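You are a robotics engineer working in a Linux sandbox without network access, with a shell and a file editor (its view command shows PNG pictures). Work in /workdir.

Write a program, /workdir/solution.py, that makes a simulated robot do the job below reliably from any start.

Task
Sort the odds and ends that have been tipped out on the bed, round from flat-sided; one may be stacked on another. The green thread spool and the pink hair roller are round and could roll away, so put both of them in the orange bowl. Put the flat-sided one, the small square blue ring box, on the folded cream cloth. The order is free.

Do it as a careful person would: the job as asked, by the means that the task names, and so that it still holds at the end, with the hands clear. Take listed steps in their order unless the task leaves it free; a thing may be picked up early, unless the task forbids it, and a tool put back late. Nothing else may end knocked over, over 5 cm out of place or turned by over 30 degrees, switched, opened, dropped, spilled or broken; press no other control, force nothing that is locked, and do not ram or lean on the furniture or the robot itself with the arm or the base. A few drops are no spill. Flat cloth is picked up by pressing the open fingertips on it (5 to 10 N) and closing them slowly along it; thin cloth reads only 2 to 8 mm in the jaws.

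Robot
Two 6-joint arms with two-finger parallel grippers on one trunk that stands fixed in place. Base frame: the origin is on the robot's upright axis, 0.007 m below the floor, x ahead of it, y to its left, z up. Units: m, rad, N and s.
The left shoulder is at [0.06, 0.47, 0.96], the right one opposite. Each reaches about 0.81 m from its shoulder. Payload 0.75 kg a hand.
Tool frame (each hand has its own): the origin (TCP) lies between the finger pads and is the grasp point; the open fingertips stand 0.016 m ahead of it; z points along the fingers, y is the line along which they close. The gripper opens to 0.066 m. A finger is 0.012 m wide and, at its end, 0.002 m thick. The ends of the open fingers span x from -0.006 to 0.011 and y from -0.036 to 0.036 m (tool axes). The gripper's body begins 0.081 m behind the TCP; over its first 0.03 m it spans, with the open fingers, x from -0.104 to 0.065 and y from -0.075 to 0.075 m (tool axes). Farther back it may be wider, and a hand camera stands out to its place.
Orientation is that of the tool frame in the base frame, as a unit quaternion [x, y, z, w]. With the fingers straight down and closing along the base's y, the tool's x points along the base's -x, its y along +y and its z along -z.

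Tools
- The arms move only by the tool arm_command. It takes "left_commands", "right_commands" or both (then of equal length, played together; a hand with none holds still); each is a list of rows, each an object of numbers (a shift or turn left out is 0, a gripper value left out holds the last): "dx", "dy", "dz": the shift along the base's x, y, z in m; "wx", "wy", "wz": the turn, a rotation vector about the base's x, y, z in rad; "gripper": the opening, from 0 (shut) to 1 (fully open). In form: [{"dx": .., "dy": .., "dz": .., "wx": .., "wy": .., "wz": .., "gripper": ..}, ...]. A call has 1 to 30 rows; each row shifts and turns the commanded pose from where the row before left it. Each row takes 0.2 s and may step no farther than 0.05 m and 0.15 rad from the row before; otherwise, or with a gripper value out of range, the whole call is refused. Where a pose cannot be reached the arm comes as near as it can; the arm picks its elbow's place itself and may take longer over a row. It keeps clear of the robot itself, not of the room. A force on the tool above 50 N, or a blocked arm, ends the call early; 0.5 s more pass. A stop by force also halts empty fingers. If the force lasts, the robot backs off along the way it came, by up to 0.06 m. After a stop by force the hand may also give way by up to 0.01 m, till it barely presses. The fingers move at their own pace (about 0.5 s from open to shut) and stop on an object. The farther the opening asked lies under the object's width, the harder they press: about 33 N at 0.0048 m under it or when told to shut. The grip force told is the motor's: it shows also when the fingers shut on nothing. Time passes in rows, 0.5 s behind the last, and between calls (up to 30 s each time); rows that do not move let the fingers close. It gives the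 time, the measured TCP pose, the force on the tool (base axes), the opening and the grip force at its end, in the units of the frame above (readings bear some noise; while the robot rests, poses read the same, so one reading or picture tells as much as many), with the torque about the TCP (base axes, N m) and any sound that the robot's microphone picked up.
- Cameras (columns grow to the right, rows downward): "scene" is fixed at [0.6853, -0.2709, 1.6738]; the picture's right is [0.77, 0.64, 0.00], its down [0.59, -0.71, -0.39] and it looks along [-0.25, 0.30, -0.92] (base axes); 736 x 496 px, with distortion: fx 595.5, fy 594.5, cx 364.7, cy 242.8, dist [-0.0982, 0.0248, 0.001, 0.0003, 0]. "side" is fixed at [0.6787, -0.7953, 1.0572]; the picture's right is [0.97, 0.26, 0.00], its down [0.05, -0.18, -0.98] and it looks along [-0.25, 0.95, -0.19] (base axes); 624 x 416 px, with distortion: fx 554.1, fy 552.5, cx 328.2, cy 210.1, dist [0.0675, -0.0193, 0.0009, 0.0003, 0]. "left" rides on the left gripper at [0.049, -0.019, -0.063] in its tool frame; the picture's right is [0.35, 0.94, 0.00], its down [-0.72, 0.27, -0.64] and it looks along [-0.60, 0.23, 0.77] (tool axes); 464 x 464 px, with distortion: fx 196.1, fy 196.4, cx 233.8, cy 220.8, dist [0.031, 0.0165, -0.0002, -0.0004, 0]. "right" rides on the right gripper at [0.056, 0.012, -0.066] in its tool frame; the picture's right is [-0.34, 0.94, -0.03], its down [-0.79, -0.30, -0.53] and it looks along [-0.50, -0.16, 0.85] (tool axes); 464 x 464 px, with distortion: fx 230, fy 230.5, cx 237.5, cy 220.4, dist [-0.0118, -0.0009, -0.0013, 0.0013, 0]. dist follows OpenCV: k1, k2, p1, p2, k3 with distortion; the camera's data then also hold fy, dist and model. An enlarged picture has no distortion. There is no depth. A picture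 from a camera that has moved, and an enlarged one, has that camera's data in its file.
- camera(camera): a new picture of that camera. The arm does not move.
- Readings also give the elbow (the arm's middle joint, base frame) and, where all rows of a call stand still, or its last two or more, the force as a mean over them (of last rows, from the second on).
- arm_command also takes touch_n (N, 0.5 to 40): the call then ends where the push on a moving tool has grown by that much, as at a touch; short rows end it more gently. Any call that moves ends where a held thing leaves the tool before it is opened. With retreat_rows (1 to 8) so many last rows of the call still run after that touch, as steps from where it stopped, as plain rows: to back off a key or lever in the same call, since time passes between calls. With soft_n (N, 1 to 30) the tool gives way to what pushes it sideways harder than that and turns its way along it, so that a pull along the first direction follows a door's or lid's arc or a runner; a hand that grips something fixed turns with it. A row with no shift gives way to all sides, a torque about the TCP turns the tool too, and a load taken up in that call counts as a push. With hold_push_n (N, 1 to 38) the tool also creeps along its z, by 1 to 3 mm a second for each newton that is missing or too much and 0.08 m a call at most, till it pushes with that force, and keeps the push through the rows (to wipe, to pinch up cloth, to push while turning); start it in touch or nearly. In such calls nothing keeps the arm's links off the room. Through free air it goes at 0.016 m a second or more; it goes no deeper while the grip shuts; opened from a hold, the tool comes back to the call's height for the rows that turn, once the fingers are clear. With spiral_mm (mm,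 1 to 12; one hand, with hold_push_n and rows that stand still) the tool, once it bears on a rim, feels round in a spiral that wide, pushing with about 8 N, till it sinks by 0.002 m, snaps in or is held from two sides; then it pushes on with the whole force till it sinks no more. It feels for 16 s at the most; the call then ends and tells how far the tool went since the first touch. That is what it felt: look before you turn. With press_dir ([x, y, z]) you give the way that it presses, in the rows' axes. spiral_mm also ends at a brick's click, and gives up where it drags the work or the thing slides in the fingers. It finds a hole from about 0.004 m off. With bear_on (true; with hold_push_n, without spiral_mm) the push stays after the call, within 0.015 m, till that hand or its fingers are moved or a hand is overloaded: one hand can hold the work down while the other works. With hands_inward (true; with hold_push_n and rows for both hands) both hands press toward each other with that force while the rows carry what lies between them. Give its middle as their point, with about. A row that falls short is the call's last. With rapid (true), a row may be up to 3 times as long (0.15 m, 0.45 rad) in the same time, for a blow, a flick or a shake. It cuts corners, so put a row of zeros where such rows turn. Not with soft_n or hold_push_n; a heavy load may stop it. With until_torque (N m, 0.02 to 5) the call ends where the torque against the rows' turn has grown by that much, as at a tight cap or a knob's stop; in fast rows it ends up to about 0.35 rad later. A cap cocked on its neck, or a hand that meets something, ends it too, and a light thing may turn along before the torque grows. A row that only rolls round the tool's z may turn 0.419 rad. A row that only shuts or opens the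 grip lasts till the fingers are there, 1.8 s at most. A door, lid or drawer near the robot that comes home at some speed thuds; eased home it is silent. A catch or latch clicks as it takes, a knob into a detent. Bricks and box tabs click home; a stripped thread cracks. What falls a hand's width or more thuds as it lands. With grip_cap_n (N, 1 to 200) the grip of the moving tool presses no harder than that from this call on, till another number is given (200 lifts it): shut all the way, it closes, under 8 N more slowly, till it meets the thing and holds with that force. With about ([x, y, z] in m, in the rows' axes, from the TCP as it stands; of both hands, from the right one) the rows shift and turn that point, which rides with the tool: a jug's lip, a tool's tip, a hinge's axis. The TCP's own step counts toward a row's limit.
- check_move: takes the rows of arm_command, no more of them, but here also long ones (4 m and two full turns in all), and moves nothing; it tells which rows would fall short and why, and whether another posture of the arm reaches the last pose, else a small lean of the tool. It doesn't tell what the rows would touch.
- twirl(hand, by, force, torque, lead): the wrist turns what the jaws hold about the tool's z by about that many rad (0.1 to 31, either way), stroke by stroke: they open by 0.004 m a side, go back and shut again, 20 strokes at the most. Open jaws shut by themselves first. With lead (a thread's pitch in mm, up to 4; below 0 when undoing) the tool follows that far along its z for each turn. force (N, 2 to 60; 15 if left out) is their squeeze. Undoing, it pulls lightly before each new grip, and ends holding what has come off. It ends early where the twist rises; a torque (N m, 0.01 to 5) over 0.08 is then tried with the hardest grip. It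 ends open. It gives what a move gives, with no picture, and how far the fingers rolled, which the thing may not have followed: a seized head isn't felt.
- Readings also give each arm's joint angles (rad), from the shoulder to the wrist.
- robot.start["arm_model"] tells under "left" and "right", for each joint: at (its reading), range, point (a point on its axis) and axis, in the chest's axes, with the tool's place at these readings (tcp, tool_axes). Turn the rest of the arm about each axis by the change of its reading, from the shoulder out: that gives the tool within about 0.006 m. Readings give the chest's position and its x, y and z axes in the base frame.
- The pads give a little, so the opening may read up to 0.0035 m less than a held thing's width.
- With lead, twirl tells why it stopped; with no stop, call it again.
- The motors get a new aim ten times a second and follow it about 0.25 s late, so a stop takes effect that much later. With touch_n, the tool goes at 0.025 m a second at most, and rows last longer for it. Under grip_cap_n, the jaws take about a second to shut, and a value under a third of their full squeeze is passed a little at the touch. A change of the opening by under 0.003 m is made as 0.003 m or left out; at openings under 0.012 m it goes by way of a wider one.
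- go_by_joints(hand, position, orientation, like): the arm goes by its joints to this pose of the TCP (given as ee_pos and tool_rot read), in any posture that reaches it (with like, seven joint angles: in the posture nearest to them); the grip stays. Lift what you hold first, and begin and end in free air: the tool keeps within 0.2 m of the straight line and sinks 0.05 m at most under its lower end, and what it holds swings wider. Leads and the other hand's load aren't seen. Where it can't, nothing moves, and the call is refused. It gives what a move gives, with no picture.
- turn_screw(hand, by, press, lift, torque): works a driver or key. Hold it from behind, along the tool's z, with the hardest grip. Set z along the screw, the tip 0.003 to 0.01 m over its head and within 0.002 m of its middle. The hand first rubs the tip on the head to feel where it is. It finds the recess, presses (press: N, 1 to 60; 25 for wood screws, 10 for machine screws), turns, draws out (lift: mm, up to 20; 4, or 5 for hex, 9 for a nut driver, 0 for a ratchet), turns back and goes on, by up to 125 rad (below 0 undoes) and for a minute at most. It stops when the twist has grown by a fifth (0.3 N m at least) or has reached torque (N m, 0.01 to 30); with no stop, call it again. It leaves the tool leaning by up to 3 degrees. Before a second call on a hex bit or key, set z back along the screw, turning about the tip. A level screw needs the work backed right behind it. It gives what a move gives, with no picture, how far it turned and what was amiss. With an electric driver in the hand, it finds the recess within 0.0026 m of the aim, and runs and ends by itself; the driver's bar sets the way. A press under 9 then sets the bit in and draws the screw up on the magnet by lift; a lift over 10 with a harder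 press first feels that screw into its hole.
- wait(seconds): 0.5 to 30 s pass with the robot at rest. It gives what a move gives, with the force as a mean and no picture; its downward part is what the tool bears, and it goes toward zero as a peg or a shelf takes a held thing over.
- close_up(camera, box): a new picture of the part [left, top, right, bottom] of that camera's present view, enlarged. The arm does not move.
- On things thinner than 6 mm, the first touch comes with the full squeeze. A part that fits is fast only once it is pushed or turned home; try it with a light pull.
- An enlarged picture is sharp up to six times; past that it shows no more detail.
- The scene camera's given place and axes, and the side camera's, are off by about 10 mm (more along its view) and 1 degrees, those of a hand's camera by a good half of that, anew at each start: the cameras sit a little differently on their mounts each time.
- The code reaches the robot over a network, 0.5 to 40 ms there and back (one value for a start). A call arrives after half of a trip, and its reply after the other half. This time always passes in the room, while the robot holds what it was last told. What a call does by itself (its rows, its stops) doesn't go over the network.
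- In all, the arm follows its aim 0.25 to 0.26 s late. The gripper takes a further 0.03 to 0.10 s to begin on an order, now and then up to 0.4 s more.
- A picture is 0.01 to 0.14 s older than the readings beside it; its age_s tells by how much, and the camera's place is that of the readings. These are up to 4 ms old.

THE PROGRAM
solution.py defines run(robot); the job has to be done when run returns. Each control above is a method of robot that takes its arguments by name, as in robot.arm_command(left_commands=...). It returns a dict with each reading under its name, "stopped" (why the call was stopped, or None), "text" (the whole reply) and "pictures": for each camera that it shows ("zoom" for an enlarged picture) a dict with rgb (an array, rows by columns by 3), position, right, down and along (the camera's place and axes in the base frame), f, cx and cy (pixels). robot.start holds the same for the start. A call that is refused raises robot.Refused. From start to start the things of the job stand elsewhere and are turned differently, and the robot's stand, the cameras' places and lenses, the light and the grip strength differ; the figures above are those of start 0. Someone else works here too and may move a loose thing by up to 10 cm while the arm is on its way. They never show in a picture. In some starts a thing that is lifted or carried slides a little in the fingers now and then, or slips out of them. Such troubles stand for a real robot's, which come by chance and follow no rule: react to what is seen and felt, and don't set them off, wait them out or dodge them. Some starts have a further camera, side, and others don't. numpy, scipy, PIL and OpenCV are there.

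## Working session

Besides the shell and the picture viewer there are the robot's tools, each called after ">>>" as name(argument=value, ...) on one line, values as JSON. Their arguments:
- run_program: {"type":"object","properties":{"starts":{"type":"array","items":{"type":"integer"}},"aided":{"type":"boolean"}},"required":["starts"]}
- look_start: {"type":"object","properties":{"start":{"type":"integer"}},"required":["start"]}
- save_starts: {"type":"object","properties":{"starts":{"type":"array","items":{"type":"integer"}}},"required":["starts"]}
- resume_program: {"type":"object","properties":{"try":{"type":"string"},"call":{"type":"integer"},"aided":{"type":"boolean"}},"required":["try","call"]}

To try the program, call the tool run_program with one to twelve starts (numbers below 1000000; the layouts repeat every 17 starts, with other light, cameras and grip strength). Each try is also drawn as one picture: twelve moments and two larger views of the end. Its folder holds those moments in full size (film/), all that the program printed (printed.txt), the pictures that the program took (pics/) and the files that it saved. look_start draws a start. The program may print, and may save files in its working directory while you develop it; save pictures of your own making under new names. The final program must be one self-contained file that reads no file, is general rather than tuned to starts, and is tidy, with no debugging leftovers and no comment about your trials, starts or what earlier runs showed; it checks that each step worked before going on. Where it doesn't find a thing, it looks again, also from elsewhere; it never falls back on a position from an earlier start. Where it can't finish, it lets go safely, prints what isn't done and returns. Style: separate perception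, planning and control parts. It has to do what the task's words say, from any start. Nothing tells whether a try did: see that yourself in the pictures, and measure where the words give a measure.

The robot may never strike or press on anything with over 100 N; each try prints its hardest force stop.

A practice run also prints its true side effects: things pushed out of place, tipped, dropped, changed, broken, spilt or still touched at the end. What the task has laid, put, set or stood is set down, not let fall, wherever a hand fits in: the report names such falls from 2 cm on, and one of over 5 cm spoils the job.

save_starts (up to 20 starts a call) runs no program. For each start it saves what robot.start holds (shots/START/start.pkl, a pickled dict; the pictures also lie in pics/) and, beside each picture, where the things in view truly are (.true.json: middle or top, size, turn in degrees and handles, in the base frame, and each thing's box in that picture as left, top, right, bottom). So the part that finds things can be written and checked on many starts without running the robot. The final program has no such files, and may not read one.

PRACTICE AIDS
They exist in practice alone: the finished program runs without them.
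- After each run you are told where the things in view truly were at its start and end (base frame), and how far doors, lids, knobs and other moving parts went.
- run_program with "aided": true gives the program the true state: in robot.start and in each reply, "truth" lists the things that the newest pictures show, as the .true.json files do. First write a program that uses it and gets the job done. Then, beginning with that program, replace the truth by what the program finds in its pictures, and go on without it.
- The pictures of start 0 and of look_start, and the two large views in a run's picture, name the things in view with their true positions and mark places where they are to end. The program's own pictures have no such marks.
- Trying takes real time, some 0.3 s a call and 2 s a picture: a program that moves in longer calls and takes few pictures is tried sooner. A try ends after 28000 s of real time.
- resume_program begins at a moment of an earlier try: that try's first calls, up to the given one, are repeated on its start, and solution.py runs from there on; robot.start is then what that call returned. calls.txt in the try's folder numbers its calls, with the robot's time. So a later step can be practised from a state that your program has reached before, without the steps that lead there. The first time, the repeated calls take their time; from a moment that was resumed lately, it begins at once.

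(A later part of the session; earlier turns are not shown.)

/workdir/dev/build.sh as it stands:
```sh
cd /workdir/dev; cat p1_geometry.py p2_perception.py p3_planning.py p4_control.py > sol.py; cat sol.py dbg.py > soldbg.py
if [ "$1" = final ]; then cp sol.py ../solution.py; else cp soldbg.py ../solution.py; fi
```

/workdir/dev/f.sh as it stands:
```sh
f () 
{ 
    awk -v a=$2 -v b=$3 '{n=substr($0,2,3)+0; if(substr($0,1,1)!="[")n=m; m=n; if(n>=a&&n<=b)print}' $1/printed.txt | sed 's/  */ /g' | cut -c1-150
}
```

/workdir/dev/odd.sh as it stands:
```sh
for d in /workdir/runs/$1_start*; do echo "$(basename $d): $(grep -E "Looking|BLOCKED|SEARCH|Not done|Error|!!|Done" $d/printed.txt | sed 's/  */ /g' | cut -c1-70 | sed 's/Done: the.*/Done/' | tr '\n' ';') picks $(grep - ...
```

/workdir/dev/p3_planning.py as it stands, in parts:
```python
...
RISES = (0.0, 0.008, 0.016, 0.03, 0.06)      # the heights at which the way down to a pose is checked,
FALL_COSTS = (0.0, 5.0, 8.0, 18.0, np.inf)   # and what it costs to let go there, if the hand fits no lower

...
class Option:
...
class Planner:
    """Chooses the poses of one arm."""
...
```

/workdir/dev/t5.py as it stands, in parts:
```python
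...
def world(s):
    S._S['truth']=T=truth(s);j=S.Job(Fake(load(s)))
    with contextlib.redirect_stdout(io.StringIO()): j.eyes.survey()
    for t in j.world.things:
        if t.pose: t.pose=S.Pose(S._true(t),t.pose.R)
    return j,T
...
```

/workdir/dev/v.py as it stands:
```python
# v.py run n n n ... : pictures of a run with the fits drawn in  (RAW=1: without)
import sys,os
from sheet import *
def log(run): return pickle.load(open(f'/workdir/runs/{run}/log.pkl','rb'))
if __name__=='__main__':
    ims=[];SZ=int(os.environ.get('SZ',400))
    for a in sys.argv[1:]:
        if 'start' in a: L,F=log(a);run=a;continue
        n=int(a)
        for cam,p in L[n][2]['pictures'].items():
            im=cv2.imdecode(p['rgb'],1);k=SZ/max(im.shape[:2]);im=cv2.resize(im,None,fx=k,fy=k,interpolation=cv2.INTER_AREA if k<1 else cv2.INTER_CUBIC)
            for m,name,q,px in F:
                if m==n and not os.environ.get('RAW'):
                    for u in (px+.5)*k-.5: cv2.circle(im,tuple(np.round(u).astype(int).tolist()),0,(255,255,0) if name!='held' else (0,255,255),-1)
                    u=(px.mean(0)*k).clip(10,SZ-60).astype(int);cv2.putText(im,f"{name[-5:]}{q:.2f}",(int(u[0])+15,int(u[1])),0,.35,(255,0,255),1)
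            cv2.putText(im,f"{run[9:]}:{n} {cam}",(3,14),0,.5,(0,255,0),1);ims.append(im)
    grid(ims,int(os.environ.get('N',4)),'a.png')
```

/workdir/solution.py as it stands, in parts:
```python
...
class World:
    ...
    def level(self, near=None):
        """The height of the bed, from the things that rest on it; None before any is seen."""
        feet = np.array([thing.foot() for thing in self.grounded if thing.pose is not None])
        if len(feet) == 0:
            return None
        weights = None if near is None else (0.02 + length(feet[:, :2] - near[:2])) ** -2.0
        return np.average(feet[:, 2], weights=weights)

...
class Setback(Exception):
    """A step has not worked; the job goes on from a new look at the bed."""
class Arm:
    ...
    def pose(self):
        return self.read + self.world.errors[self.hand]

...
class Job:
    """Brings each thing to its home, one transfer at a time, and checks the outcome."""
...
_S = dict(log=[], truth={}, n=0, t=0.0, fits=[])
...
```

```bash
cd /workdir; sh dev/odd.sh 014; for s in 146 214; do echo == $s; grep -E "PUT|place|TOUCH|BLOCK|bowl +q|Looking|grip " runs/014_start$s/printed.txt | sed 's/  */ /g' | cut -c1-130 | awk '/PUT left cloth/{exit} {print}'; done
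```

```text
014_start146: Done; picks 3 bad 0 miss 1
014_start197: Done; picks 3 bad 1 miss 0
014_start214: Done; picks 3 bad 1 miss 0
014_start231: Done; picks 3 bad 0 miss 1
014_start248: Done; picks 3 bad 2 miss 0
014_start68: Done; picks 3 bad 0 miss 0
014_start85: Done; picks 3 bad 3 miss 0
== 146
[ 5 6.8] see scene bowl q0.90 p 601,-74,721 z 0,-12,99 s1.00 err -5,-9,-14 MOVED 
[ 12 20.1] see right bowl q0.71 p 609,-71,729 z 0,-10,99 s0.99 err 3,-6,-6 
[ 14 21.7] see right bowl q0.89 p 603,-64,732 z 0,-11,99 s0.98 err -3,1,-3 
[ 26 43.6] PUT right bowl 
[ 27 43.6] grip q0.78 8,-0,13 -52,3,-85 was 7,-0,15 -52,-0,-85
[ 27 43.6] place 13.9 594,-71,735 rise 0.008 gap 5 q [ 34. 81. 27. 12. 49. -16.] cpu 1.5
[ 30 49.0] see right bowl q0.87 p 602,-63,731 z 0,-11,99 s0.99 err -4,2,-4 
[ 30 49.0] grip q0.80 10,0,15 -52,0,-85 was 8,-0,13 -52,3,-85
[ 30 49.0] place 11.9 595,-72,737 rise 0.0 gap 1 q [ 34. 81. 27. 12. 50. -16.] cpu 1.5
[ 40 59.0] grip q0.80 10,-0,16 -52,0,-85 was 10,0,15 -52,0,-85
[ 40 59.0] place 11.2 594,-72,737 rise 0.0 gap 2 q [ 34. 81. 27. 12. 49. -16.] cpu 1.3
[ 48 67.5] TOUCHED True 1,2,13 load at 592,-71,718 axis 14,2,99 tilt 25
[ 55 81.4] see scene bowl q0.90 p 592,-74,734 z 3,-12,99 s0.99 err -5,5,0 MOVED 
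[ 61 91.8] see right bowl q0.70 p 598,-76,728 z 1,-12,99 s0.99 err 1,3,-6 
[ 63 93.5] see right bowl q0.86 p 594,-75,731 z -0,-11,99 s0.98 err -3,4,-3 
[ 66 101.0] see right bowl q0.71 p 594,-74,730 z -1,-11,99 s0.99 err -3,5,-4 
[ 76 120.1] PUT right bowl 
[ 77 120.1] grip q0.74 7,0,17 -20,0,-98 was 5,-0,18 -19,0,-98
[ 77 120.1] place 11.1 594,-75,738 rise 0.008 gap 8 q [36. 79. 30. 4. 47. 5.] cpu 1.6
[ 80 125.0] see right bowl q0.86 p 593,-74,731 z -0,-11,99 s0.99 err -4,5,-3 
[ 80 125.0] grip q0.85 7,0,17 -20,-0,-98 was 7,0,17 -20,0,-98
[ 80 125.0] place 11.1 594,-75,740 rise 0.008 gap 8 q [36. 79. 30. 4. 47. 5.] cpu 1.4
[ 89 134.0] grip q0.85 7,0,17 -20,-0,-98 was 7,0,17 -20,-0,-98
[ 89 134.0] place 11.5 594,-75,740 rise 0.008 gap 7 q [36. 79. 30. 4. 47. 5.] cpu 1.1
[ 93 138.2] TOUCHED False -1,0,0 load at 593,-73,730 axis -13,-19,97 tilt 24
[100 147.9] see scene bowl q0.90 p 593,-74,731 z -0,-11,99 s0.99 err -4,5,-3 
[107 155.1] see left bowl q0.82 p 593,-74,731 z -0,-11,99 s0.99 err -4,5,-3 
[110 157.1] see left bowl q0.85 p 595,-74,731 z -0,-11,99 s0.99 err -2,5,-3 
[113 160.1] see left bowl q0.93 p 594,-74,731 z -0,-11,99 s0.99 err -3,5,-3 
[115 162.6] see left bowl q0.89 p 595,-74,730 z -1,-12,99 s0.99 err -2,5,-4 
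[120 166.6] see left bowl q0.88 p 595,-74,731 z -1,-12,99 s0.99 err -2,5,-3 
== 214
[ 5 7.2] see scene bowl q0.91 p 584,-71,729 z 1,-12,99 s1.00 err -22,-6,-6 MOVED 
[ 17 27.4] see right bowl q0.71 p 600,-69,733 z 3,-10,99 s0.99 err -6,-4,-2 
[ 19 29.4] see right bowl q0.72 p 604,-62,734 z 4,-12,99 s0.99 err -2,3,-1 
[ 33 57.1] PUT right bowl 
[ 34 57.1] grip q0.81 5,-0,14 -37,1,-93 was 5,0,14 -37,0,-93
[ 34 57.1] place 15.3 589,-53,739 rise 0.016 gap 3 q [38. 79. 31. 1. 42. 25.] cpu 1.6
[ 37 63.2] see right bowl q0.87 p 599,-61,736 z 2,-10,99 s0.98 err -7,4,1 
[ 37 63.2] grip q0.78 5,0,13 -37,1,-93 was 5,-0,14 -37,1,-93
[ 37 63.2] place 14.7 588,-53,740 rise 0.016 gap 3 q [38. 78. 33. -0. 42. 26.] cpu 1.6
[ 46 72.9] see right bowl q0.84 p 599,-60,735 z 0,-10,99 s0.98 err -7,5,0 
[ 46 72.9] grip q0.54 5,0,13 -36,1,-93 was 5,0,13 -37,1,-93
[ 46 72.9] place 14.9 588,-52,739 rise 0.016 gap 3 q [39. 78. 34. -1. 40. 27.] cpu 1.4
[ 48 76.3] TOUCHED False 1,0,5 load at 590,-48,746 axis -4,-22,97 tilt 29
[ 51 79.5] see right bowl q0.87 p 599,-60,736 z 0,-11,99 s0.98 err -7,5,1 
[ 55 92.1] see scene bowl q0.90 p 599,-60,736 z 0,-11,99 s0.98 err -7,5,1 
[ 62 109.2] see right bowl q0.75 p 599,-61,735 z -0,-11,99 s0.99 err -7,4,-0 
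[ 71 128.3] PUT right bowl 
[ 72 128.3] grip q0.81 7,0,16 -41,0,-91 was 6,0,16 -42,-0,-91
[ 72 128.3] place 23.4 598,-86,739 rise 0.016 gap 3 q [ 33. 78. 33. 13. 46. -35.] cpu 1.5
[ 75 133.4] see right bowl q0.91 p 600,-61,734 z -0,-12,99 s0.99 err -6,4,-1 
[ 75 133.4] grip q0.85 7,0,16 -41,0,-91 was 7,0,16 -41,0,-91
[ 75 133.4] place 23.2 599,-87,739 rise 0.016 gap 3 q [ 33. 78. 33. 13. 46. -35.] cpu 1.6
[ 84 142.8] see right bowl q0.71 p 599,-60,734 z -1,-12,99 s0.99 err -7,5,-1 
[ 84 142.8] grip q0.78 7,0,16 -41,0,-91 was 7,0,16 -41,0,-91
[ 84 142.8] place 23.1 598,-86,739 rise 0.016 gap 3 q [ 33. 77. 34. 13. 45. -35.] cpu 1.6
[ 85 145.2] TOUCHED False -2,1,-3 load at 597,-85,735 axis -5,-0,100 tilt 26
[ 88 148.7] see right bowl q0.87 p 599,-61,735 z -1,-12,99 s0.99 err -7,9,-0 
[ 92 161.7] see scene bowl q0.87 p 599,-62,735 z -1,-12,99 s0.99 err -7,8,0 
[106 175.8] see left bowl q0.96 p 599,-62,735 z -1,-12,99 s0.99 err -7,8,0 
[109 177.9] see left bowl q0.92 p 600,-63,735 z -1,-12,99 s0.99 err -6,7,0 
[112 181.1] see left bowl q0.93 p 601,-63,735 z -1,-12,99 s0.99 err -5,7,0 
[114 183.4] see left bowl q0.88 p 601,-63,735 z -0,-12,99 s0.99 err -5,7,-0 
[116 184.6] see left bowl q0.88 p 601,-63,735 z -1,-12,99 s0.99 err -5,7,-0 
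[119 187.0] see left bowl q0.93 p 601,-63,735 z -1,-12,99 s0.99 err -5,7,0 
[121 189.4] see left bowl q0.87 p 601,-63,735 z -1,-12,99 s0.99 err -5,7,0 
[126 193.4] see left bowl q0.90 p 601,-63,736 z -1,-12,99 s0.99 err -5,7,1 
```

```bash
cd /workdir; . dev/f.sh; f runs/014_start146 36 55 | cut -c1-150; cd dev; SZ=560 N=3 python v.py 014_start146 30 40 51
```

```text
[ 36 56.2] move r 593,-69,790 short -3,-2,-4 Fz 4.4 trim 3,2,6 o 0.0255
[ 37 57.1] move r 594,-70,779 short 2,1,1 Fz 4.9 trim 4,3,6 o 0.0255
[ 38 58.0] move r 594,-71,768 short 1,-1,-0 Fz 4.8 trim 4,2,6 o 0.0255
[ 39 59.0] move r 595,-72,757 short 2,-1,-1 Fz 5.6 trim 5,2,6 o 0.0255
[ 40 59.0] grip q0.80 10,-0,16 -52,0,-85 was 10,0,15 -52,0,-85
[ 40 59.0] glance r 1,-3,-3,1,2,2 cpu 0.1
[ 40 59.0] place 11.2 594,-72,737 rise 0.0 gap 2 q [ 34. 81. 27. 12. 49. -16.] cpu 1.3
[ 41 61.2] move r 593,-71,754 short -2,-1,-4 Fz 4.7 trim 4,2,6 o 0.0255
[ 42 62.1] move r 593,-71,750 short -1,-1,-5 Fz 5.4 trim 4,2,6 o 0.0255
[ 43 63.1] move r 593,-71,747 short -1,-1,-6 Fz 4.8 trim 3,1,6 o 0.0255
[ 44 64.0] move r 593,-71,743 short -1,-1,-6 Fz 3.7 trim 3,1,6 o 0.0255
[ 45 64.9] move r 593,-71,739 short 1,-0,-5 Fz 4.3 trim 4,1,6 o 0.0255
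[ 46 65.8] move r 593,-72,735 short 3,1,-1 Fz 6.4 trim 4,1,6 o 0.0255
[ 47 66.5] move r 594,-72,731 short 0,-1,-5 Fz 8.5 trim 5,1,6 o 0.0255
[ 48 67.5] move r 594,-72,727 short -1,-2,-9 Fz 11.4 trim 4,1,6 o 0.0255
[ 48 67.5] TOUCHED True 1,2,13 load at 592,-71,718 axis 14,2,99 tilt 25
[ 49 69.0] jaws 0.047059420620927425 0.0466 0.0
[ 50 70.9] move r 596,-76,779 short 3,5,7 Fz -9.4 trim 7,5,12 o 0.0466
[ 51 70.9] MISS bowl [0.39]
[ 51 70.9] see right spool q0.85 p 573,-111,712 z 2,-9,100 s1.00 err -4,4,-4 
[ 51 70.9] glance r 2,-2,-3,1,3,2 cpu 4.2
[ 52 76.4] move r 594,-80,886 short -5,-3,-7 Fz -7.4 trim 3,3,6 o 0.0466
[ 53 80.5] move r 310,-470,1050 short -3,-1,-13 Fz 4.2 trim 0,2,-4 o 0.0466
[ 54 81.4] jaws 0.066 0.0659 0.0
[ 54 81.4] jaws 0.066 0.0659 0.2
[ 55 81.4] see scene bowl q0.90 p 592,-74,734 z 3,-12,99 s0.99 err -5,5,0 MOVED 
```

View /workdir/view/a.png

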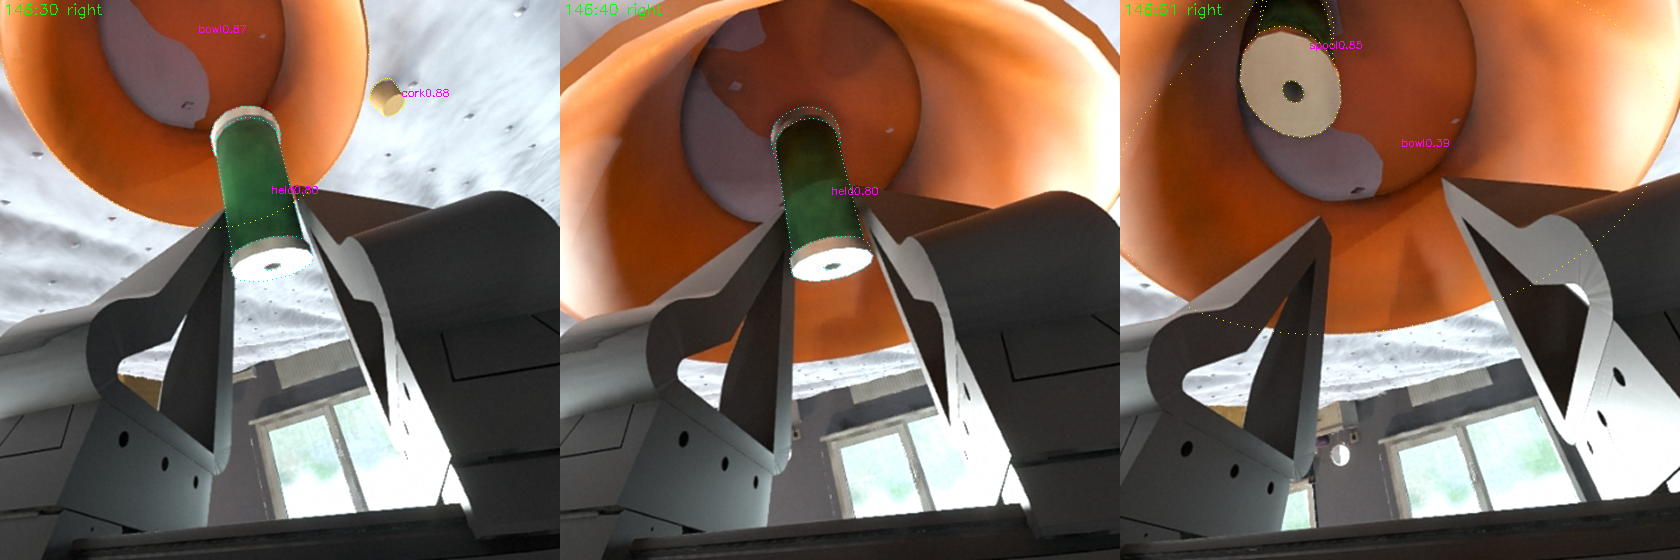

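```bash
cd /workdir/dev; sed -i 's/^FALL_COSTS = (0.0, 5.0, 8.0, 18.0, np.inf) /FALL_COSTS = (0.0, 3.0, 6.0, 15.0, np.inf) /' p3_planning.py; grep -n FALL_COSTS p3_planning.py | head -1
cat > inject2.py <<'E'

# ---- development only: the right arm "cannot" take the stacked spool (relay), the box is put back once ----
_tr0 = Planner.transfer
def _tr1(pl, thing, *a, **k):
    w = pl.world
    if pl.hand == 'right' and thing is w.spool and thing.pose.p[2] > w.level() + .055: return Option()
    return _tr0(pl, thing, *a, **k)
Planner.transfer = _tr1
_put0 = Job.put
def _put1(j, arm, home, *a):
    n = _S.setdefault('puts', {}); n[arm.load] = n.get(arm.load, 0) + 1
    if arm.load is not j.world.spool and n[arm.load] <= 4: raise Setback('injected refusal')
    return _put0(j, arm, home, *a)
Job.put = _put1
E
sh build.sh; cat inject2.py >> ../solution.py
```

```text
9:FALL_COSTS = (0.0, 3.0, 6.0, 15.0, np.inf)   # and what it costs to let go there, if the hand fits no lower
```

>>> run_program(starts=[95,112,68,3,9,13], aided=true)

```text
start 95: the program ran to its end; ended at 236 s after 170 calls; force stops 0; side effects: none; picture: runs/015_start95/film.png
truly, at the start (base frame, m): thread spool middle [0.436, 0.093, 0.78], turned 40.0 degrees; drip bowl middle [0.606, -0.064, 0.735], turned 32.0 degrees; hair roller middle [0.471, 0.0, 0.736], turned 163.0 degrees; ring box middle [0.437, 0.093, 0.725], turned 39.0 degrees; polishing cloth middle [0.348, 0.265, 0.716], turned 39.0 degrees; ring box lid middle [0.436, 0.092, 0.745], turned to -0.0 degrees (shut 0.0, open 100.0); cork middle [0.574, 0.089, 0.712], turned 80.0 degrees
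truly, at the end (base frame, m): thread spool middle [0.436, 0.093, 0.78], turned 40.0 degrees; drip bowl middle [0.606, -0.064, 0.735], turned 32.0 degrees; hair roller middle [0.609, -0.081, 0.722], turned 172.0 degrees; ring box middle [0.437, 0.093, 0.725], turned 39.0 degrees; polishing cloth middle [0.348, 0.265, 0.716], turned 39.0 degrees
truly, parts that move: ring box lid turns from 0 (shut) to 100 (open) degrees: -0 at the start, -0 to -0 on the way, -0 at the end

start 112: the program ran to its end; ended at 370 s after 295 calls; force stops 0; side effects: none; picture: runs/015_start112/film.png
truly, at the start (base frame, m): thread spool middle [0.436, 0.093, 0.78], turned 40.0 degrees; drip bowl middle [0.606, -0.065, 0.735], turned 31.0 degrees; hair roller middle [0.47, 0.004, 0.736], turned 163.0 degrees; ring box middle [0.437, 0.093, 0.725], turned 39.0 degrees; polishing cloth middle [0.348, 0.265, 0.716], turned 39.0 degrees; ring box lid middle [0.436, 0.092, 0.745], turned to -0.0 degrees (shut 0.0, open 100.0); cork middle [0.574, 0.089, 0.712], turned 80.0 degrees
truly, at the end (base frame, m): thread spool middle [0.621, -0.042, 0.725], turned 111.0 degrees; drip bowl middle [0.606, -0.065, 0.735], turned 31.0 degrees; hair roller middle [0.604, -0.083, 0.721], turned -178.0 degrees; ring box middle [0.353, 0.257, 0.734], turned 45.0 degrees; polishing cloth middle [0.348, 0.265, 0.716], turned 39.0 degrees; ring box lid middle [0.351, 0.255, 0.754], turned to -0.0 degrees (shut 0.0, open 100.0)
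truly, parts that move: ring box lid turns from 0 (shut) to 100 (open) degrees: -0 at the start, -0 to -0 on the way, -0 at the end

start 68: the program ran to its end; ended at 416 s after 368 calls; force stops 0; side effects: none; picture: runs/015_start68/film.png
truly, at the start (base frame, m): thread spool middle [0.55, 0.02, 0.785], turned 3.0 degrees; drip bowl middle [0.607, -0.213, 0.74], turned 3.0 degrees; hair roller middle [0.549, -0.044, 0.744], turned -41.0 degrees; ring box middle [0.552, 0.02, 0.729], turned 3.0 degrees; polishing cloth middle [0.577, 0.212, 0.72], turned 3.0 degrees; ring box lid middle [0.55, 0.019, 0.749], turned to -0.0 degrees (shut 0.0, open 100.0)
truly, at the end (base frame, m): thread spool middle [0.58, -0.237, 0.707], turned 38.0 degrees; drip bowl middle [0.608, -0.216, 0.739], turned 3.0 degrees; hair roller middle [0.615, -0.207, 0.729], turned -45.0 degrees; ring box middle [0.575, 0.204, 0.738], turned 29.0 degrees; polishing cloth middle [0.577, 0.212, 0.72], turned 3.0 degrees
truly, parts that move: ring box lid turns from 0 (shut) to 100 (open) degrees: -0 at the start, -0 to -0 on the way, -0 at the end

start 3: the program ran to its end; ended at 160 s after 167 calls; force stops 0; side effects: none; picture: runs/015_start3/film.png
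truly, at the start (base frame, m): thread spool middle [0.397, -0.135, 0.781], turned -4.0 degrees; drip bowl middle [0.413, -0.369, 0.736], turned -15.0 degrees; hair roller middle [0.361, -0.213, 0.738], turned -106.0 degrees; ring box middle [0.398, -0.135, 0.725], turned -6.0 degrees; polishing cloth middle [0.453, 0.05, 0.717], turned -6.0 degrees; ring box lid middle [0.397, -0.136, 0.746], turned to -0.0 degrees (shut 0.0, open 100.0); cork middle [0.499, -0.224, 0.713], turned 31.0 degrees
truly, at the end (base frame, m): thread spool middle [0.397, -0.135, 0.781], turned -4.0 degrees; drip bowl middle [0.413, -0.369, 0.736], turned -15.0 degrees; hair roller middle [0.379, -0.389, 0.72], turned -125.0 degrees; ring box middle [0.398, -0.135, 0.725], turned -6.0 degrees; polishing cloth middle [0.453, 0.05, 0.717], turned -6.0 degrees
truly, parts that move: ring box lid turns from 0 (shut) to 100 (open) degrees: -0 at the start, -0 to -0 on the way, -0 at the end

start 9: the program ran to its end; ended at 171 s after 165 calls; force stops 0; side effects: none; picture: runs/015_start9/film.png
truly, at the start (base frame, m): thread spool middle [0.471, -0.118, 0.786], turned 2.0 degrees; drip bowl middle [0.499, -0.348, 0.741], turned -2.0 degrees; hair roller middle [0.489, -0.195, 0.744], turned -119.0 degrees; ring box middle [0.471, -0.117, 0.731], turned 0.0 degrees; polishing cloth middle [0.509, 0.073, 0.722], turned 0.0 degrees; cork middle [0.569, -0.219, 0.717], turned -1.0 degrees; ring box lid middle [0.47, -0.118, 0.751], turned to -0.0 degrees (shut 0.0, open 100.0)
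truly, at the end (base frame, m): thread spool middle [0.471, -0.118, 0.786], turned 2.0 degrees; drip bowl middle [0.499, -0.348, 0.741], turned -2.0 degrees; hair roller middle [0.471, -0.366, 0.725], turned -97.0 degrees; ring box middle [0.471, -0.117, 0.731], turned 0.0 degrees; polishing cloth middle [0.509, 0.073, 0.722], turned 0.0 degrees
truly, parts that move: ring box lid turns from 0 (shut) to 100 (open) degrees: -0 at the start, -0 to -0 on the way, -0 at the end

start 13: the program ran to its end; ended at 181 s after 165 calls; force stops 0; side effects: none; picture: runs/015_start13/film.png
truly, at the start (base frame, m): thread spool middle [0.459, -0.067, 0.784], turned 0.0 degrees; drip bowl middle [0.485, -0.294, 0.738], turned -11.0 degrees; hair roller middle [0.466, -0.141, 0.742], turned -159.0 degrees; ring box middle [0.459, -0.066, 0.728], turned -1.0 degrees; polishing cloth middle [0.501, 0.123, 0.719], turned -1.0 degrees; ring box lid middle [0.458, -0.067, 0.748], turned to -0.0 degrees (shut 0.0, open 100.0); cork middle [0.573, -0.165, 0.715], turned 34.0 degrees
truly, at the end (base frame, m): thread spool middle [0.459, -0.067, 0.784], turned 0.0 degrees; drip bowl middle [0.485, -0.294, 0.738], turned -11.0 degrees; hair roller middle [0.467, -0.328, 0.723], turned -177.0 degrees; ring box middle [0.459, -0.066, 0.728], turned -1.0 degrees; polishing cloth middle [0.501, 0.123, 0.719], turned -1.0 degrees
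truly, parts that move: ring box lid turns from 0 (shut) to 100 (open) degrees: -0 at the start, -0 to -0 on the way, -0 at the end
```

```bash
cd /workdir; for s in 95 112 68; do echo == $s; grep -E "PICK|PUT|SEARCH|Looking|TOUCH|BLOCKED|Done|Not done|Error|!!|plan left" runs/015_start$s/printed.txt | grep -v "injected" | sed 's/  */ /g' | cut -c1-110 | uniq | head -48; done
```

```text
== 95
[ 9 6.8] plan left thread spool inf cpu 0.7
[ 9 6.8] SEARCH right bowl
[ 14 19.1] SEARCH left thread spool
Looking again: no hand can take the thread spool to the bowl
[ 27 33.0] plan left thread spool inf cpu 0.7
[ 27 33.0] SEARCH right bowl
[ 30 42.0] SEARCH left thread spool
Looking again: no hand can take the thread spool to the bowl
[ 37 48.2] plan left hair roller inf cpu 0.6
[ 41 59.1] PICK right hair roller 
[ 82 101.3] TOUCHED False 1,1,3 load at 471,4,730 axis 1,-12,99 tilt 16
[ 91 111.0] plan left hair roller inf cpu 0.7
[ 91 111.0] PICK right hair roller 
[103 144.5] PUT right bowl 
[120 163.4] TOUCHED False -1,1,-0 load at 600,-75,728 axis -16,-14,98 tilt 25
[130 173.4] plan left thread spool inf cpu 0.8
[130 173.4] SEARCH right bowl
[133 182.5] SEARCH left thread spool
Looking again: no hand can take the thread spool to the bowl
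[140 188.8] plan left thread spool inf cpu 0.8
[140 188.8] SEARCH right bowl
[143 197.9] SEARCH left thread spool
Looking again: no hand can take the thread spool to the bowl
[150 204.3] plan left thread spool inf cpu 0.7
[150 204.3] SEARCH right bowl
[153 213.2] SEARCH left thread spool
Looking again: no hand can take the thread spool to the bowl
[160 219.6] plan left thread spool inf cpu 0.7
[160 219.6] SEARCH right bowl
[163 228.7] SEARCH left thread spool
Looking again: no hand can take the thread spool to the bowl
Not done: the thread spool is not seen in its place (bowl).
Not done: the ring box is not seen in its place (cloth).
== 112
[ 9 6.8] plan left thread spool inf cpu 1.1
[ 9 6.8] SEARCH right bowl
[ 14 19.2] SEARCH left thread spool
Looking again: no hand can take the thread spool to the bowl
[ 23 26.3] plan left thread spool inf cpu 0.7
[ 23 26.3] SEARCH right bowl
[ 26 34.8] SEARCH left thread spool
Looking again: no hand can take the thread spool to the bowl
[ 33 40.5] plan left hair roller inf cpu 0.6
[ 37 50.5] PICK right hair roller 
[ 80 97.5] TOUCHED False 1,1,3 load at 470,14,731 axis 2,-13,99 tilt 16
[ 90 107.6] plan left hair roller inf cpu 0.7
[ 90 107.6] PICK right hair roller 
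[102 141.3] PUT right bowl 
[116 158.0] TOUCHED False -2,-2,-6 load at 600,-75,730 axis -14,-11,98 tilt 25
[126 168.0] plan left thread spool inf cpu 0.7
[126 168.0] plan left thread spool 3.0 tilt 15 q [-46. 49. 77. 3. 39. 3.] cpu 0.4
[126 168.0] PICK left thread spool 
[126 168.0] plan left thread spool 3.0 tilt 15 q [-46. 49. 77. 3. 39. 3.] cpu 0.4
[129 174.7] plan left thread spool 3.1 tilt 15 q [-46. 49. 77. 4. 39. 2.] cpu 0.3
[131 177.3] plan left thread spool 3.1 tilt 15 q [-46. 49. 77. 4. 39. 1.] cpu 0.3
[138 185.0] PUT left 
[150 193.6] TOUCHED True -0,-1,12 load at 467,10,734 axis -1,-2,100 tilt 15
[161 204.5] plan left ring box 0.1 tilt 4 q [-46. 64. 59. 4. 57. 3.] cpu 0.1
[166 210.1] PICK left ring box 
[166 210.1] plan left ring box 0.1 tilt 4 q [-46. 64. 59. 5. 57. 3.] cpu 0.1
[169 213.2] plan left ring box 0.1 tilt 4 q [-46. 64. 58. 5. 57. 3.] cpu 0.1
[171 215.6] plan left ring box 0.1 tilt 4 q [-46. 64. 58. 4. 57. 3.] cpu 0.1
[210 237.6] TOUCHED True -0,-1,3 load at 436,98,729 axis -5,-5,100 tilt 4
[219 246.3] plan left ring box 0.1 tilt 4 q [-46. 64. 58. 5. 58. 2.] cpu 0.1
[219 246.3] PICK left ring box 
[219 246.3] plan left ring box 0.1 tilt 4 q [-46. 64. 58. 5. 58. 2.] cpu 0.1
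[221 252.2] plan left ring box 0.1 tilt 5 q [-46. 64. 58. 5. 58. 2.] cpu 0.1
[223 254.5] plan left ring box 0.1 tilt 4 q [-46. 64. 58. 5. 58. 2.] cpu 0.1
[230 261.9] PUT left cloth 
[243 272.1] TOUCHED False 3,-3,3 load at 350,265,744 axis -6,-4,100 tilt 6
[253 280.6] plan left thread spool inf cpu 0.6
[253 280.6] PICK right thread spool 
[266 323.5] PUT right bowl 
[285 355.1] TOUCHED False -3,1,-0 load at 612,-30,740 axis -7,-11,99 tilt 42
Done: the spool and the roller are in the bowl, the ring box is on the cloth.
== 68
[ 9 6.5] plan left thread spool inf cpu 0.6
[ 9 6.5] SEARCH right bowl
[ 14 17.6] SEARCH left thread spool
Looking again: no hand can take the thread spool to the bowl
[ 22 26.1] plan left thread spool inf cpu 0.5
[ 22 26.1] SEARCH right bowl
[ 25 33.2] SEARCH left thread spool
Looking again: no hand can take the thread spool to the bowl
[ 31 40.5] plan left hair roller inf cpu 0.0
[ 35 46.5] PICK right hair roller 
[ 78 80.2] TOUCHED True 1,1,3 load at 546,-45,739 axis 5,-4,100 tilt 26
[ 86 89.9] plan left hair roller inf cpu 0.0
[ 86 89.9] PICK right hair roller 
[ 98 109.1] PUT right bowl 
[117 125.5] TOUCHED True 1,1,11 load at 619,-192,730 axis -3,-1,100 tilt 23
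[127 134.8] plan left thread spool inf cpu 0.5
[127 134.8] plan left thread spool 16.4 tilt 30 q [-43. 68. 43. 1. 39. 4.] cpu 0.7
[127 134.8] PICK left thread spool 
[127 134.8] plan left thread spool 16.4 tilt 30 q [-43. 68. 43. 1. 39. 4.] cpu 0.7
[130 143.0] plan left thread spool 14.2 tilt 30 q [-43. 67. 43. 1. 39. 4.] cpu 0.8
[132 145.9] plan left thread spool 14.0 tilt 30 q [-43. 67. 44. 0. 39. 4.] cpu 0.9
[139 154.2] PUT left 
[151 163.1] TOUCHED False 0,1,-2 load at 545,-46,746 axis -19,14,97 tilt 40
[162 179.4] plan left ring box 3.6 tilt 26 q [-39. 79. 28. -17. 51. 57.] cpu 0.2
[167 186.2] PICK left ring box 
[167 186.2] plan left ring box 3.6 tilt 26 q [-39. 79. 28. -17. 51. 57.] cpu 0.2
[170 190.6] plan left ring box 4.2 tilt 26 q [-39. 80. 27. -17. 51. 57.] cpu 0.2
[172 193.4] plan left ring box 17.9 tilt 42 q [-40. 81. 30. -28. 32. 60.] cpu 0.1
[175 197.3] plan left ring box 15.6 tilt 42 q [-40. 81. 30. -29. 33. 61.] cpu 0.1
[177 199.8] plan left ring box 15.4 tilt 41 q [-40. 82. 29. -29. 33. 61.] cpu 0.1
Looking again: stopped in row 5 (left hand): the held thing left the tool; the commanded pose is now the measu
[192 214.9] plan left ring box 22.2 tilt 46 q [-37. 82. 31. -40. 28. 71.] cpu 0.0
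[192 214.9] PICK left ring box 
[192 214.9] plan left ring box 22.2 tilt 46 q [-37. 82. 31. -40. 28. 71.] cpu 0.0
[195 222.1] plan left ring box 22.3 tilt 46 q [-37. 82. 31. -39. 29. 70.] cpu 0.0
[197 224.8] plan left ring box 22.6 tilt 46 q [-37. 82. 31. -39. 29. 69.] cpu 0.0
[203 234.0] plan left ring box inf cpu 0.0
Looking again: the left hand has no way to take the ring box
[209 240.0] plan left thread spool inf cpu 0.0
[209 240.0] PICK right thread spool 
[223 267.8] PUT right bowl 
[239 288.2] TOUCHED False 1,2,0 load at 593,-236,733 axis -26,85,45 tilt 5
[249 299.5] plan left ring box inf cpu 0.0
[249 299.5] PICK right ring box 
[291 333.6] TOUCHED True -3,-0,18 load at 592,-14,752 axis 0,-22,98 tilt 42
[299 342.5] plan left ring box inf cpu 0.0
[299 342.5] PICK right ring box 
[310 361.0] PUT right 
```

```bash
cd /workdir; . dev/f.sh; f runs/015_start68 150 209 | grep -v "see \(right\|left\|scene\) \(cork\|roller\|cloth\|bowl\)" | grep -v "glance\|jaws 0.066" | cut -c1-150; cd dev; SZ=440 N=4 python v.py 015_start68 154 170 172 177 182 183 184 185 195 203 
```

```text
[150 162.4] move l 543,-46,764 short -0,-0,2 Fz 7.4 trim 4,-5,8 o 0.0257
[151 163.1] move l 543,-46,761 short -0,-1,2 Fz 7.7 trim 4,-5,8 o 0.0257
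[151 163.1] TOUCHED False 0,1,-2 load at 545,-46,746 axis -19,14,97 tilt 40
[152 164.6] jaws 0.04715752410485499 0.0475 0.1
[153 166.6] move l 540,-51,812 short -1,1,3 Fz -9.1 trim 3,-4,10 o 0.0475
[154 166.6] see left spool q0.64 p 594,-112,716 z -89,45,-6 s0.99 err -6,1,3 MOVED 
[155 174.2] move l 540,-52,898 short -1,4,-1 Fz -8.5 trim 2,-1,10 o 0.0475
[156 178.5] move l 310,470,1050 short -3,-1,-15 Fz -8.1 trim -1,-2,0 o 0.0475
[159 179.4] see scene spool q0.89 p 597,-113,715 z -89,46,-6 s0.99 err -3,0,2 
[160 179.4] see scene ng box q0.92 p 547,18,736 z -7,1,100 s0.98 err -5,-2,-1 
[162 179.4] SURVEY [ -8.1 -10.4 -13.4 0.7 -0.3 0.2] cpu 1.3
[162 179.4] plan right ring box inf cpu 0.3
[162 179.4] plan left ring box 3.6 tilt 26 q [-39. 79. 28. -17. 51. 57.] cpu 0.2
[162 179.4] INSPECT left cloth
[163 184.3] move l 524,234,929 short 2,0,2 Fz -4.2 trim 1,-2,2 o 0.0655
[165 185.5] move l 547,223,854 short 1,-1,1 Fz 0.7 trim 2,-3,2 o 0.0655
[166 186.2] move l 547,223,841 short -0,0,0 Fz 5.6 trim 2,-3,2 o 0.0655
[167 186.2] PICK left ring box 
[167 186.2] plan left ring box 3.6 tilt 26 q [-39. 79. 28. -17. 51. 57.] cpu 0.2
[168 187.3] move l 548,223,854 short -2,2,-0 Fz -9.0 trim 0,-1,2 o 0.0655
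[169 190.6] move l 526,72,862 short 3,-4,8 Fz 2.2 trim 3,-4,8 o 0.0655
[170 190.6] see left spool q0.65 p 597,-112,715 z -89,46,-6 s0.99 err -3,1,2 
[170 190.6] see left ng box q0.80 p 547,18,735 z -6,1,100 s0.98 err -4,-2,-1 
[170 190.6] plan left ring box 4.2 tilt 26 q [-39. 80. 27. -17. 51. 57.] cpu 0.2
[171 193.4] move l 539,39,790 short -0,2,-3 Fz 4.9 trim 3,-3,6 o 0.0655
[172 193.4] MISS thread spool [0.39]
[172 193.4] see left ng box q0.77 p 570,-22,734 z -0,-4,100 s0.98 err -3,-2,-2 MOVED 
[172 193.4] plan left ring box 17.9 tilt 42 q [-40. 81. 30. -28. 32. 60.] cpu 0.1
[173 195.7] move l 540,37,854 short -2,2,-2 Fz -7.3 trim 1,-1,5 o 0.0655
[174 197.3] move l 528,56,844 short 0,-1,0 Fz -6.3 trim 2,-2,5 o 0.0655
[175 197.3] see left spool q0.74 p 597,-113,714 z -89,46,-6 s0.99 err -3,0,1 
[175 197.3] see left ng box q0.78 p 569,-21,734 z 0,-4,100 s0.98 err -4,-2,-2 
[175 197.3] plan left ring box 15.6 tilt 42 q [-40. 81. 30. -29. 33. 61.] cpu 0.1
[176 199.8] move l 553,10,785 short 2,-2,2 Fz 5.1 trim 3,-4,6 o 0.0655
[177 199.8] see left ng box q0.74 p 569,-21,734 z 0,-4,100 s0.98 err -4,-2,-2 
[177 199.8] plan left ring box 15.4 tilt 41 q [-40. 82. 29. -29. 33. 61.] cpu 0.1
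[178 201.0] move l 555,4,773 short 2,0,0 Fz 5.8 trim 3,-4,6 o 0.0655
[179 201.9] move l 559,-4,765 short 1,-1,2 Fz 6.8 trim 4,-4,6 o 0.0655
[180 202.9] move l 564,-12,756 short 2,-1,2 Fz 6.6 trim 4,-4,6 o 0.0655
[181 203.8] move l 568,-20,747 short 0,-0,2 Fz 7.7 trim 4,-4,6 o 0.0655
[182 203.8] see left ng box q0.76 p 569,-22,734 z 0,-2,100 s0.98 err -4,-3,-1 
[183 205.1] jaws 0.0 0.0533 22.1
Looking again: stopped in row 5 (left hand): the held thing left the tool; the commanded pose is now the measured one
[185 209.7] move l 558,-3,899 short -7,4,-5 Fz -8.6 trim -5,3,-4 o 0.0
[186 213.8] move l 310,470,1050 short -2,1,-14 Fz -9.3 trim -6,4,-14 o 0.0
[189 214.9] see scene spool q0.84 p 597,-113,716 z -88,47,-6 s0.99 err -3,0,3 
[190 214.9] see scene ng box q0.90 p 592,-5,729 z 1,-7,100 s0.98 err -5,-2,-7 MOVED 
[192 214.9] SURVEY [ -8.1 -10. -14.4 0.7 -0.4 0.1] cpu 1.4
[192 214.9] plan right ring box inf cpu 0.2
[192 214.9] plan left ring box 22.2 tilt 46 q [-37. 82. 31. -40. 28. 71.] cpu 0.0
[192 214.9] INSPECT left cloth
[192 214.9] PICK left ring box 
[192 214.9] plan left ring box 22.2 tilt 46 q [-37. 82. 31. -40. 28. 71.] cpu 0.0
[193 221.4] move l 545,79,853 short 2,-1,3 Fz 5.8 trim -5,4,-11 o 0.066
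[194 222.1] move l 545,79,830 short 2,-1,1 Fz 6.3 trim -4,3,-10 o 0.066
[195 222.1] see left spool q0.55 p 597,-113,715 z -88,46,-6 s0.99 err -3,0,2 
[195 222.1] see left ng box q0.78 p 593,-5,734 z 1,-5,100 s0.98 err -4,-2,-2 
[195 222.1] plan left ring box 22.3 tilt 46 q [-37. 82. 31. -39. 29. 70.] cpu 0.0
[196 224.8] move l 574,28,780 short 1,-0,3 Fz 6.5 trim -3,2,-8 o 0.066
[197 224.8] see left spool q0.55 p 597,-113,716 z -89,46,-6 s0.99 err -3,-0,3 
[197 224.8] see left ng box q0.58 p 593,-6,734 z 1,-4,100 s0.98 err -4,-2,-2 
[197 224.8] plan left ring box 22.6 tilt 46 q [-37. 82. 31. -39. 29. 69.] cpu 0.0
[198 228.4] move l 577,21,768 short 1,-1,1 Fz 6.8 trim -3,2,-8 o 0.066
[199 229.5] move l 582,13,761 short -1,-0,-2 Fz 8.7 trim -3,2,-8 o 0.066
[200 230.6] move l 586,4,753 short 1,-1,3 Fz 7.4 trim -3,2,-8 o 0.066
[201 231.7] move l 591,-4,746 short 0,-1,3 Fz 9.6 trim -3,2,-8 o 0.066
[202 231.7] see left ng box q0.70 p 596,-20,732 z 4,-5,100 s0.98 err -3,-4,-2 MOVED 
[203 234.0] move l 574,28,777 short 0,1,2 Fz -10.9 trim -2,2,-6 o 0.066
[203 234.0] plan left ring box inf cpu 0.0
Looking again: the left hand has no way to take the ring box
[204 235.5] move l 574,27,899 short -4,1,0 Fz -8.8 trim -6,4,-6 o 0.066
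[205 240.0] move l 310,470,1050 short -1,2,-13 Fz -9.9 trim -7,5,-15 o 0.066
[207 240.0] see scene spool q0.88 p 597,-113,716 z -88,46,-6 s0.99 err -3,-0,3 
[208 240.0] see scene ng box q0.90 p 595,-19,732 z 2,-6,100 s0.98 err -3,-2,-2 
[209 240.0] SURVEY [ -8.4 -8.1 -15.1 0.5 -0.4 0. ] cpu 1.1
[209 240.0] plan right thread spool 44.3 tilt 36 q [ 43. 80. 35. -39. 52. -86.] cpu 1.8
[209 240.0] plan left thread spool inf cpu 0.0
[209 240.0] plan left thread spool inf cpu 0.0
[209 240.0] INSPECT right bowl
[209 240.0] PICK right thread spool 
[209 240.0] plan right thread spool 44.3 tilt 36 q [ 43. 80. 35. -39. 52. -86.] cpu 1.9
```

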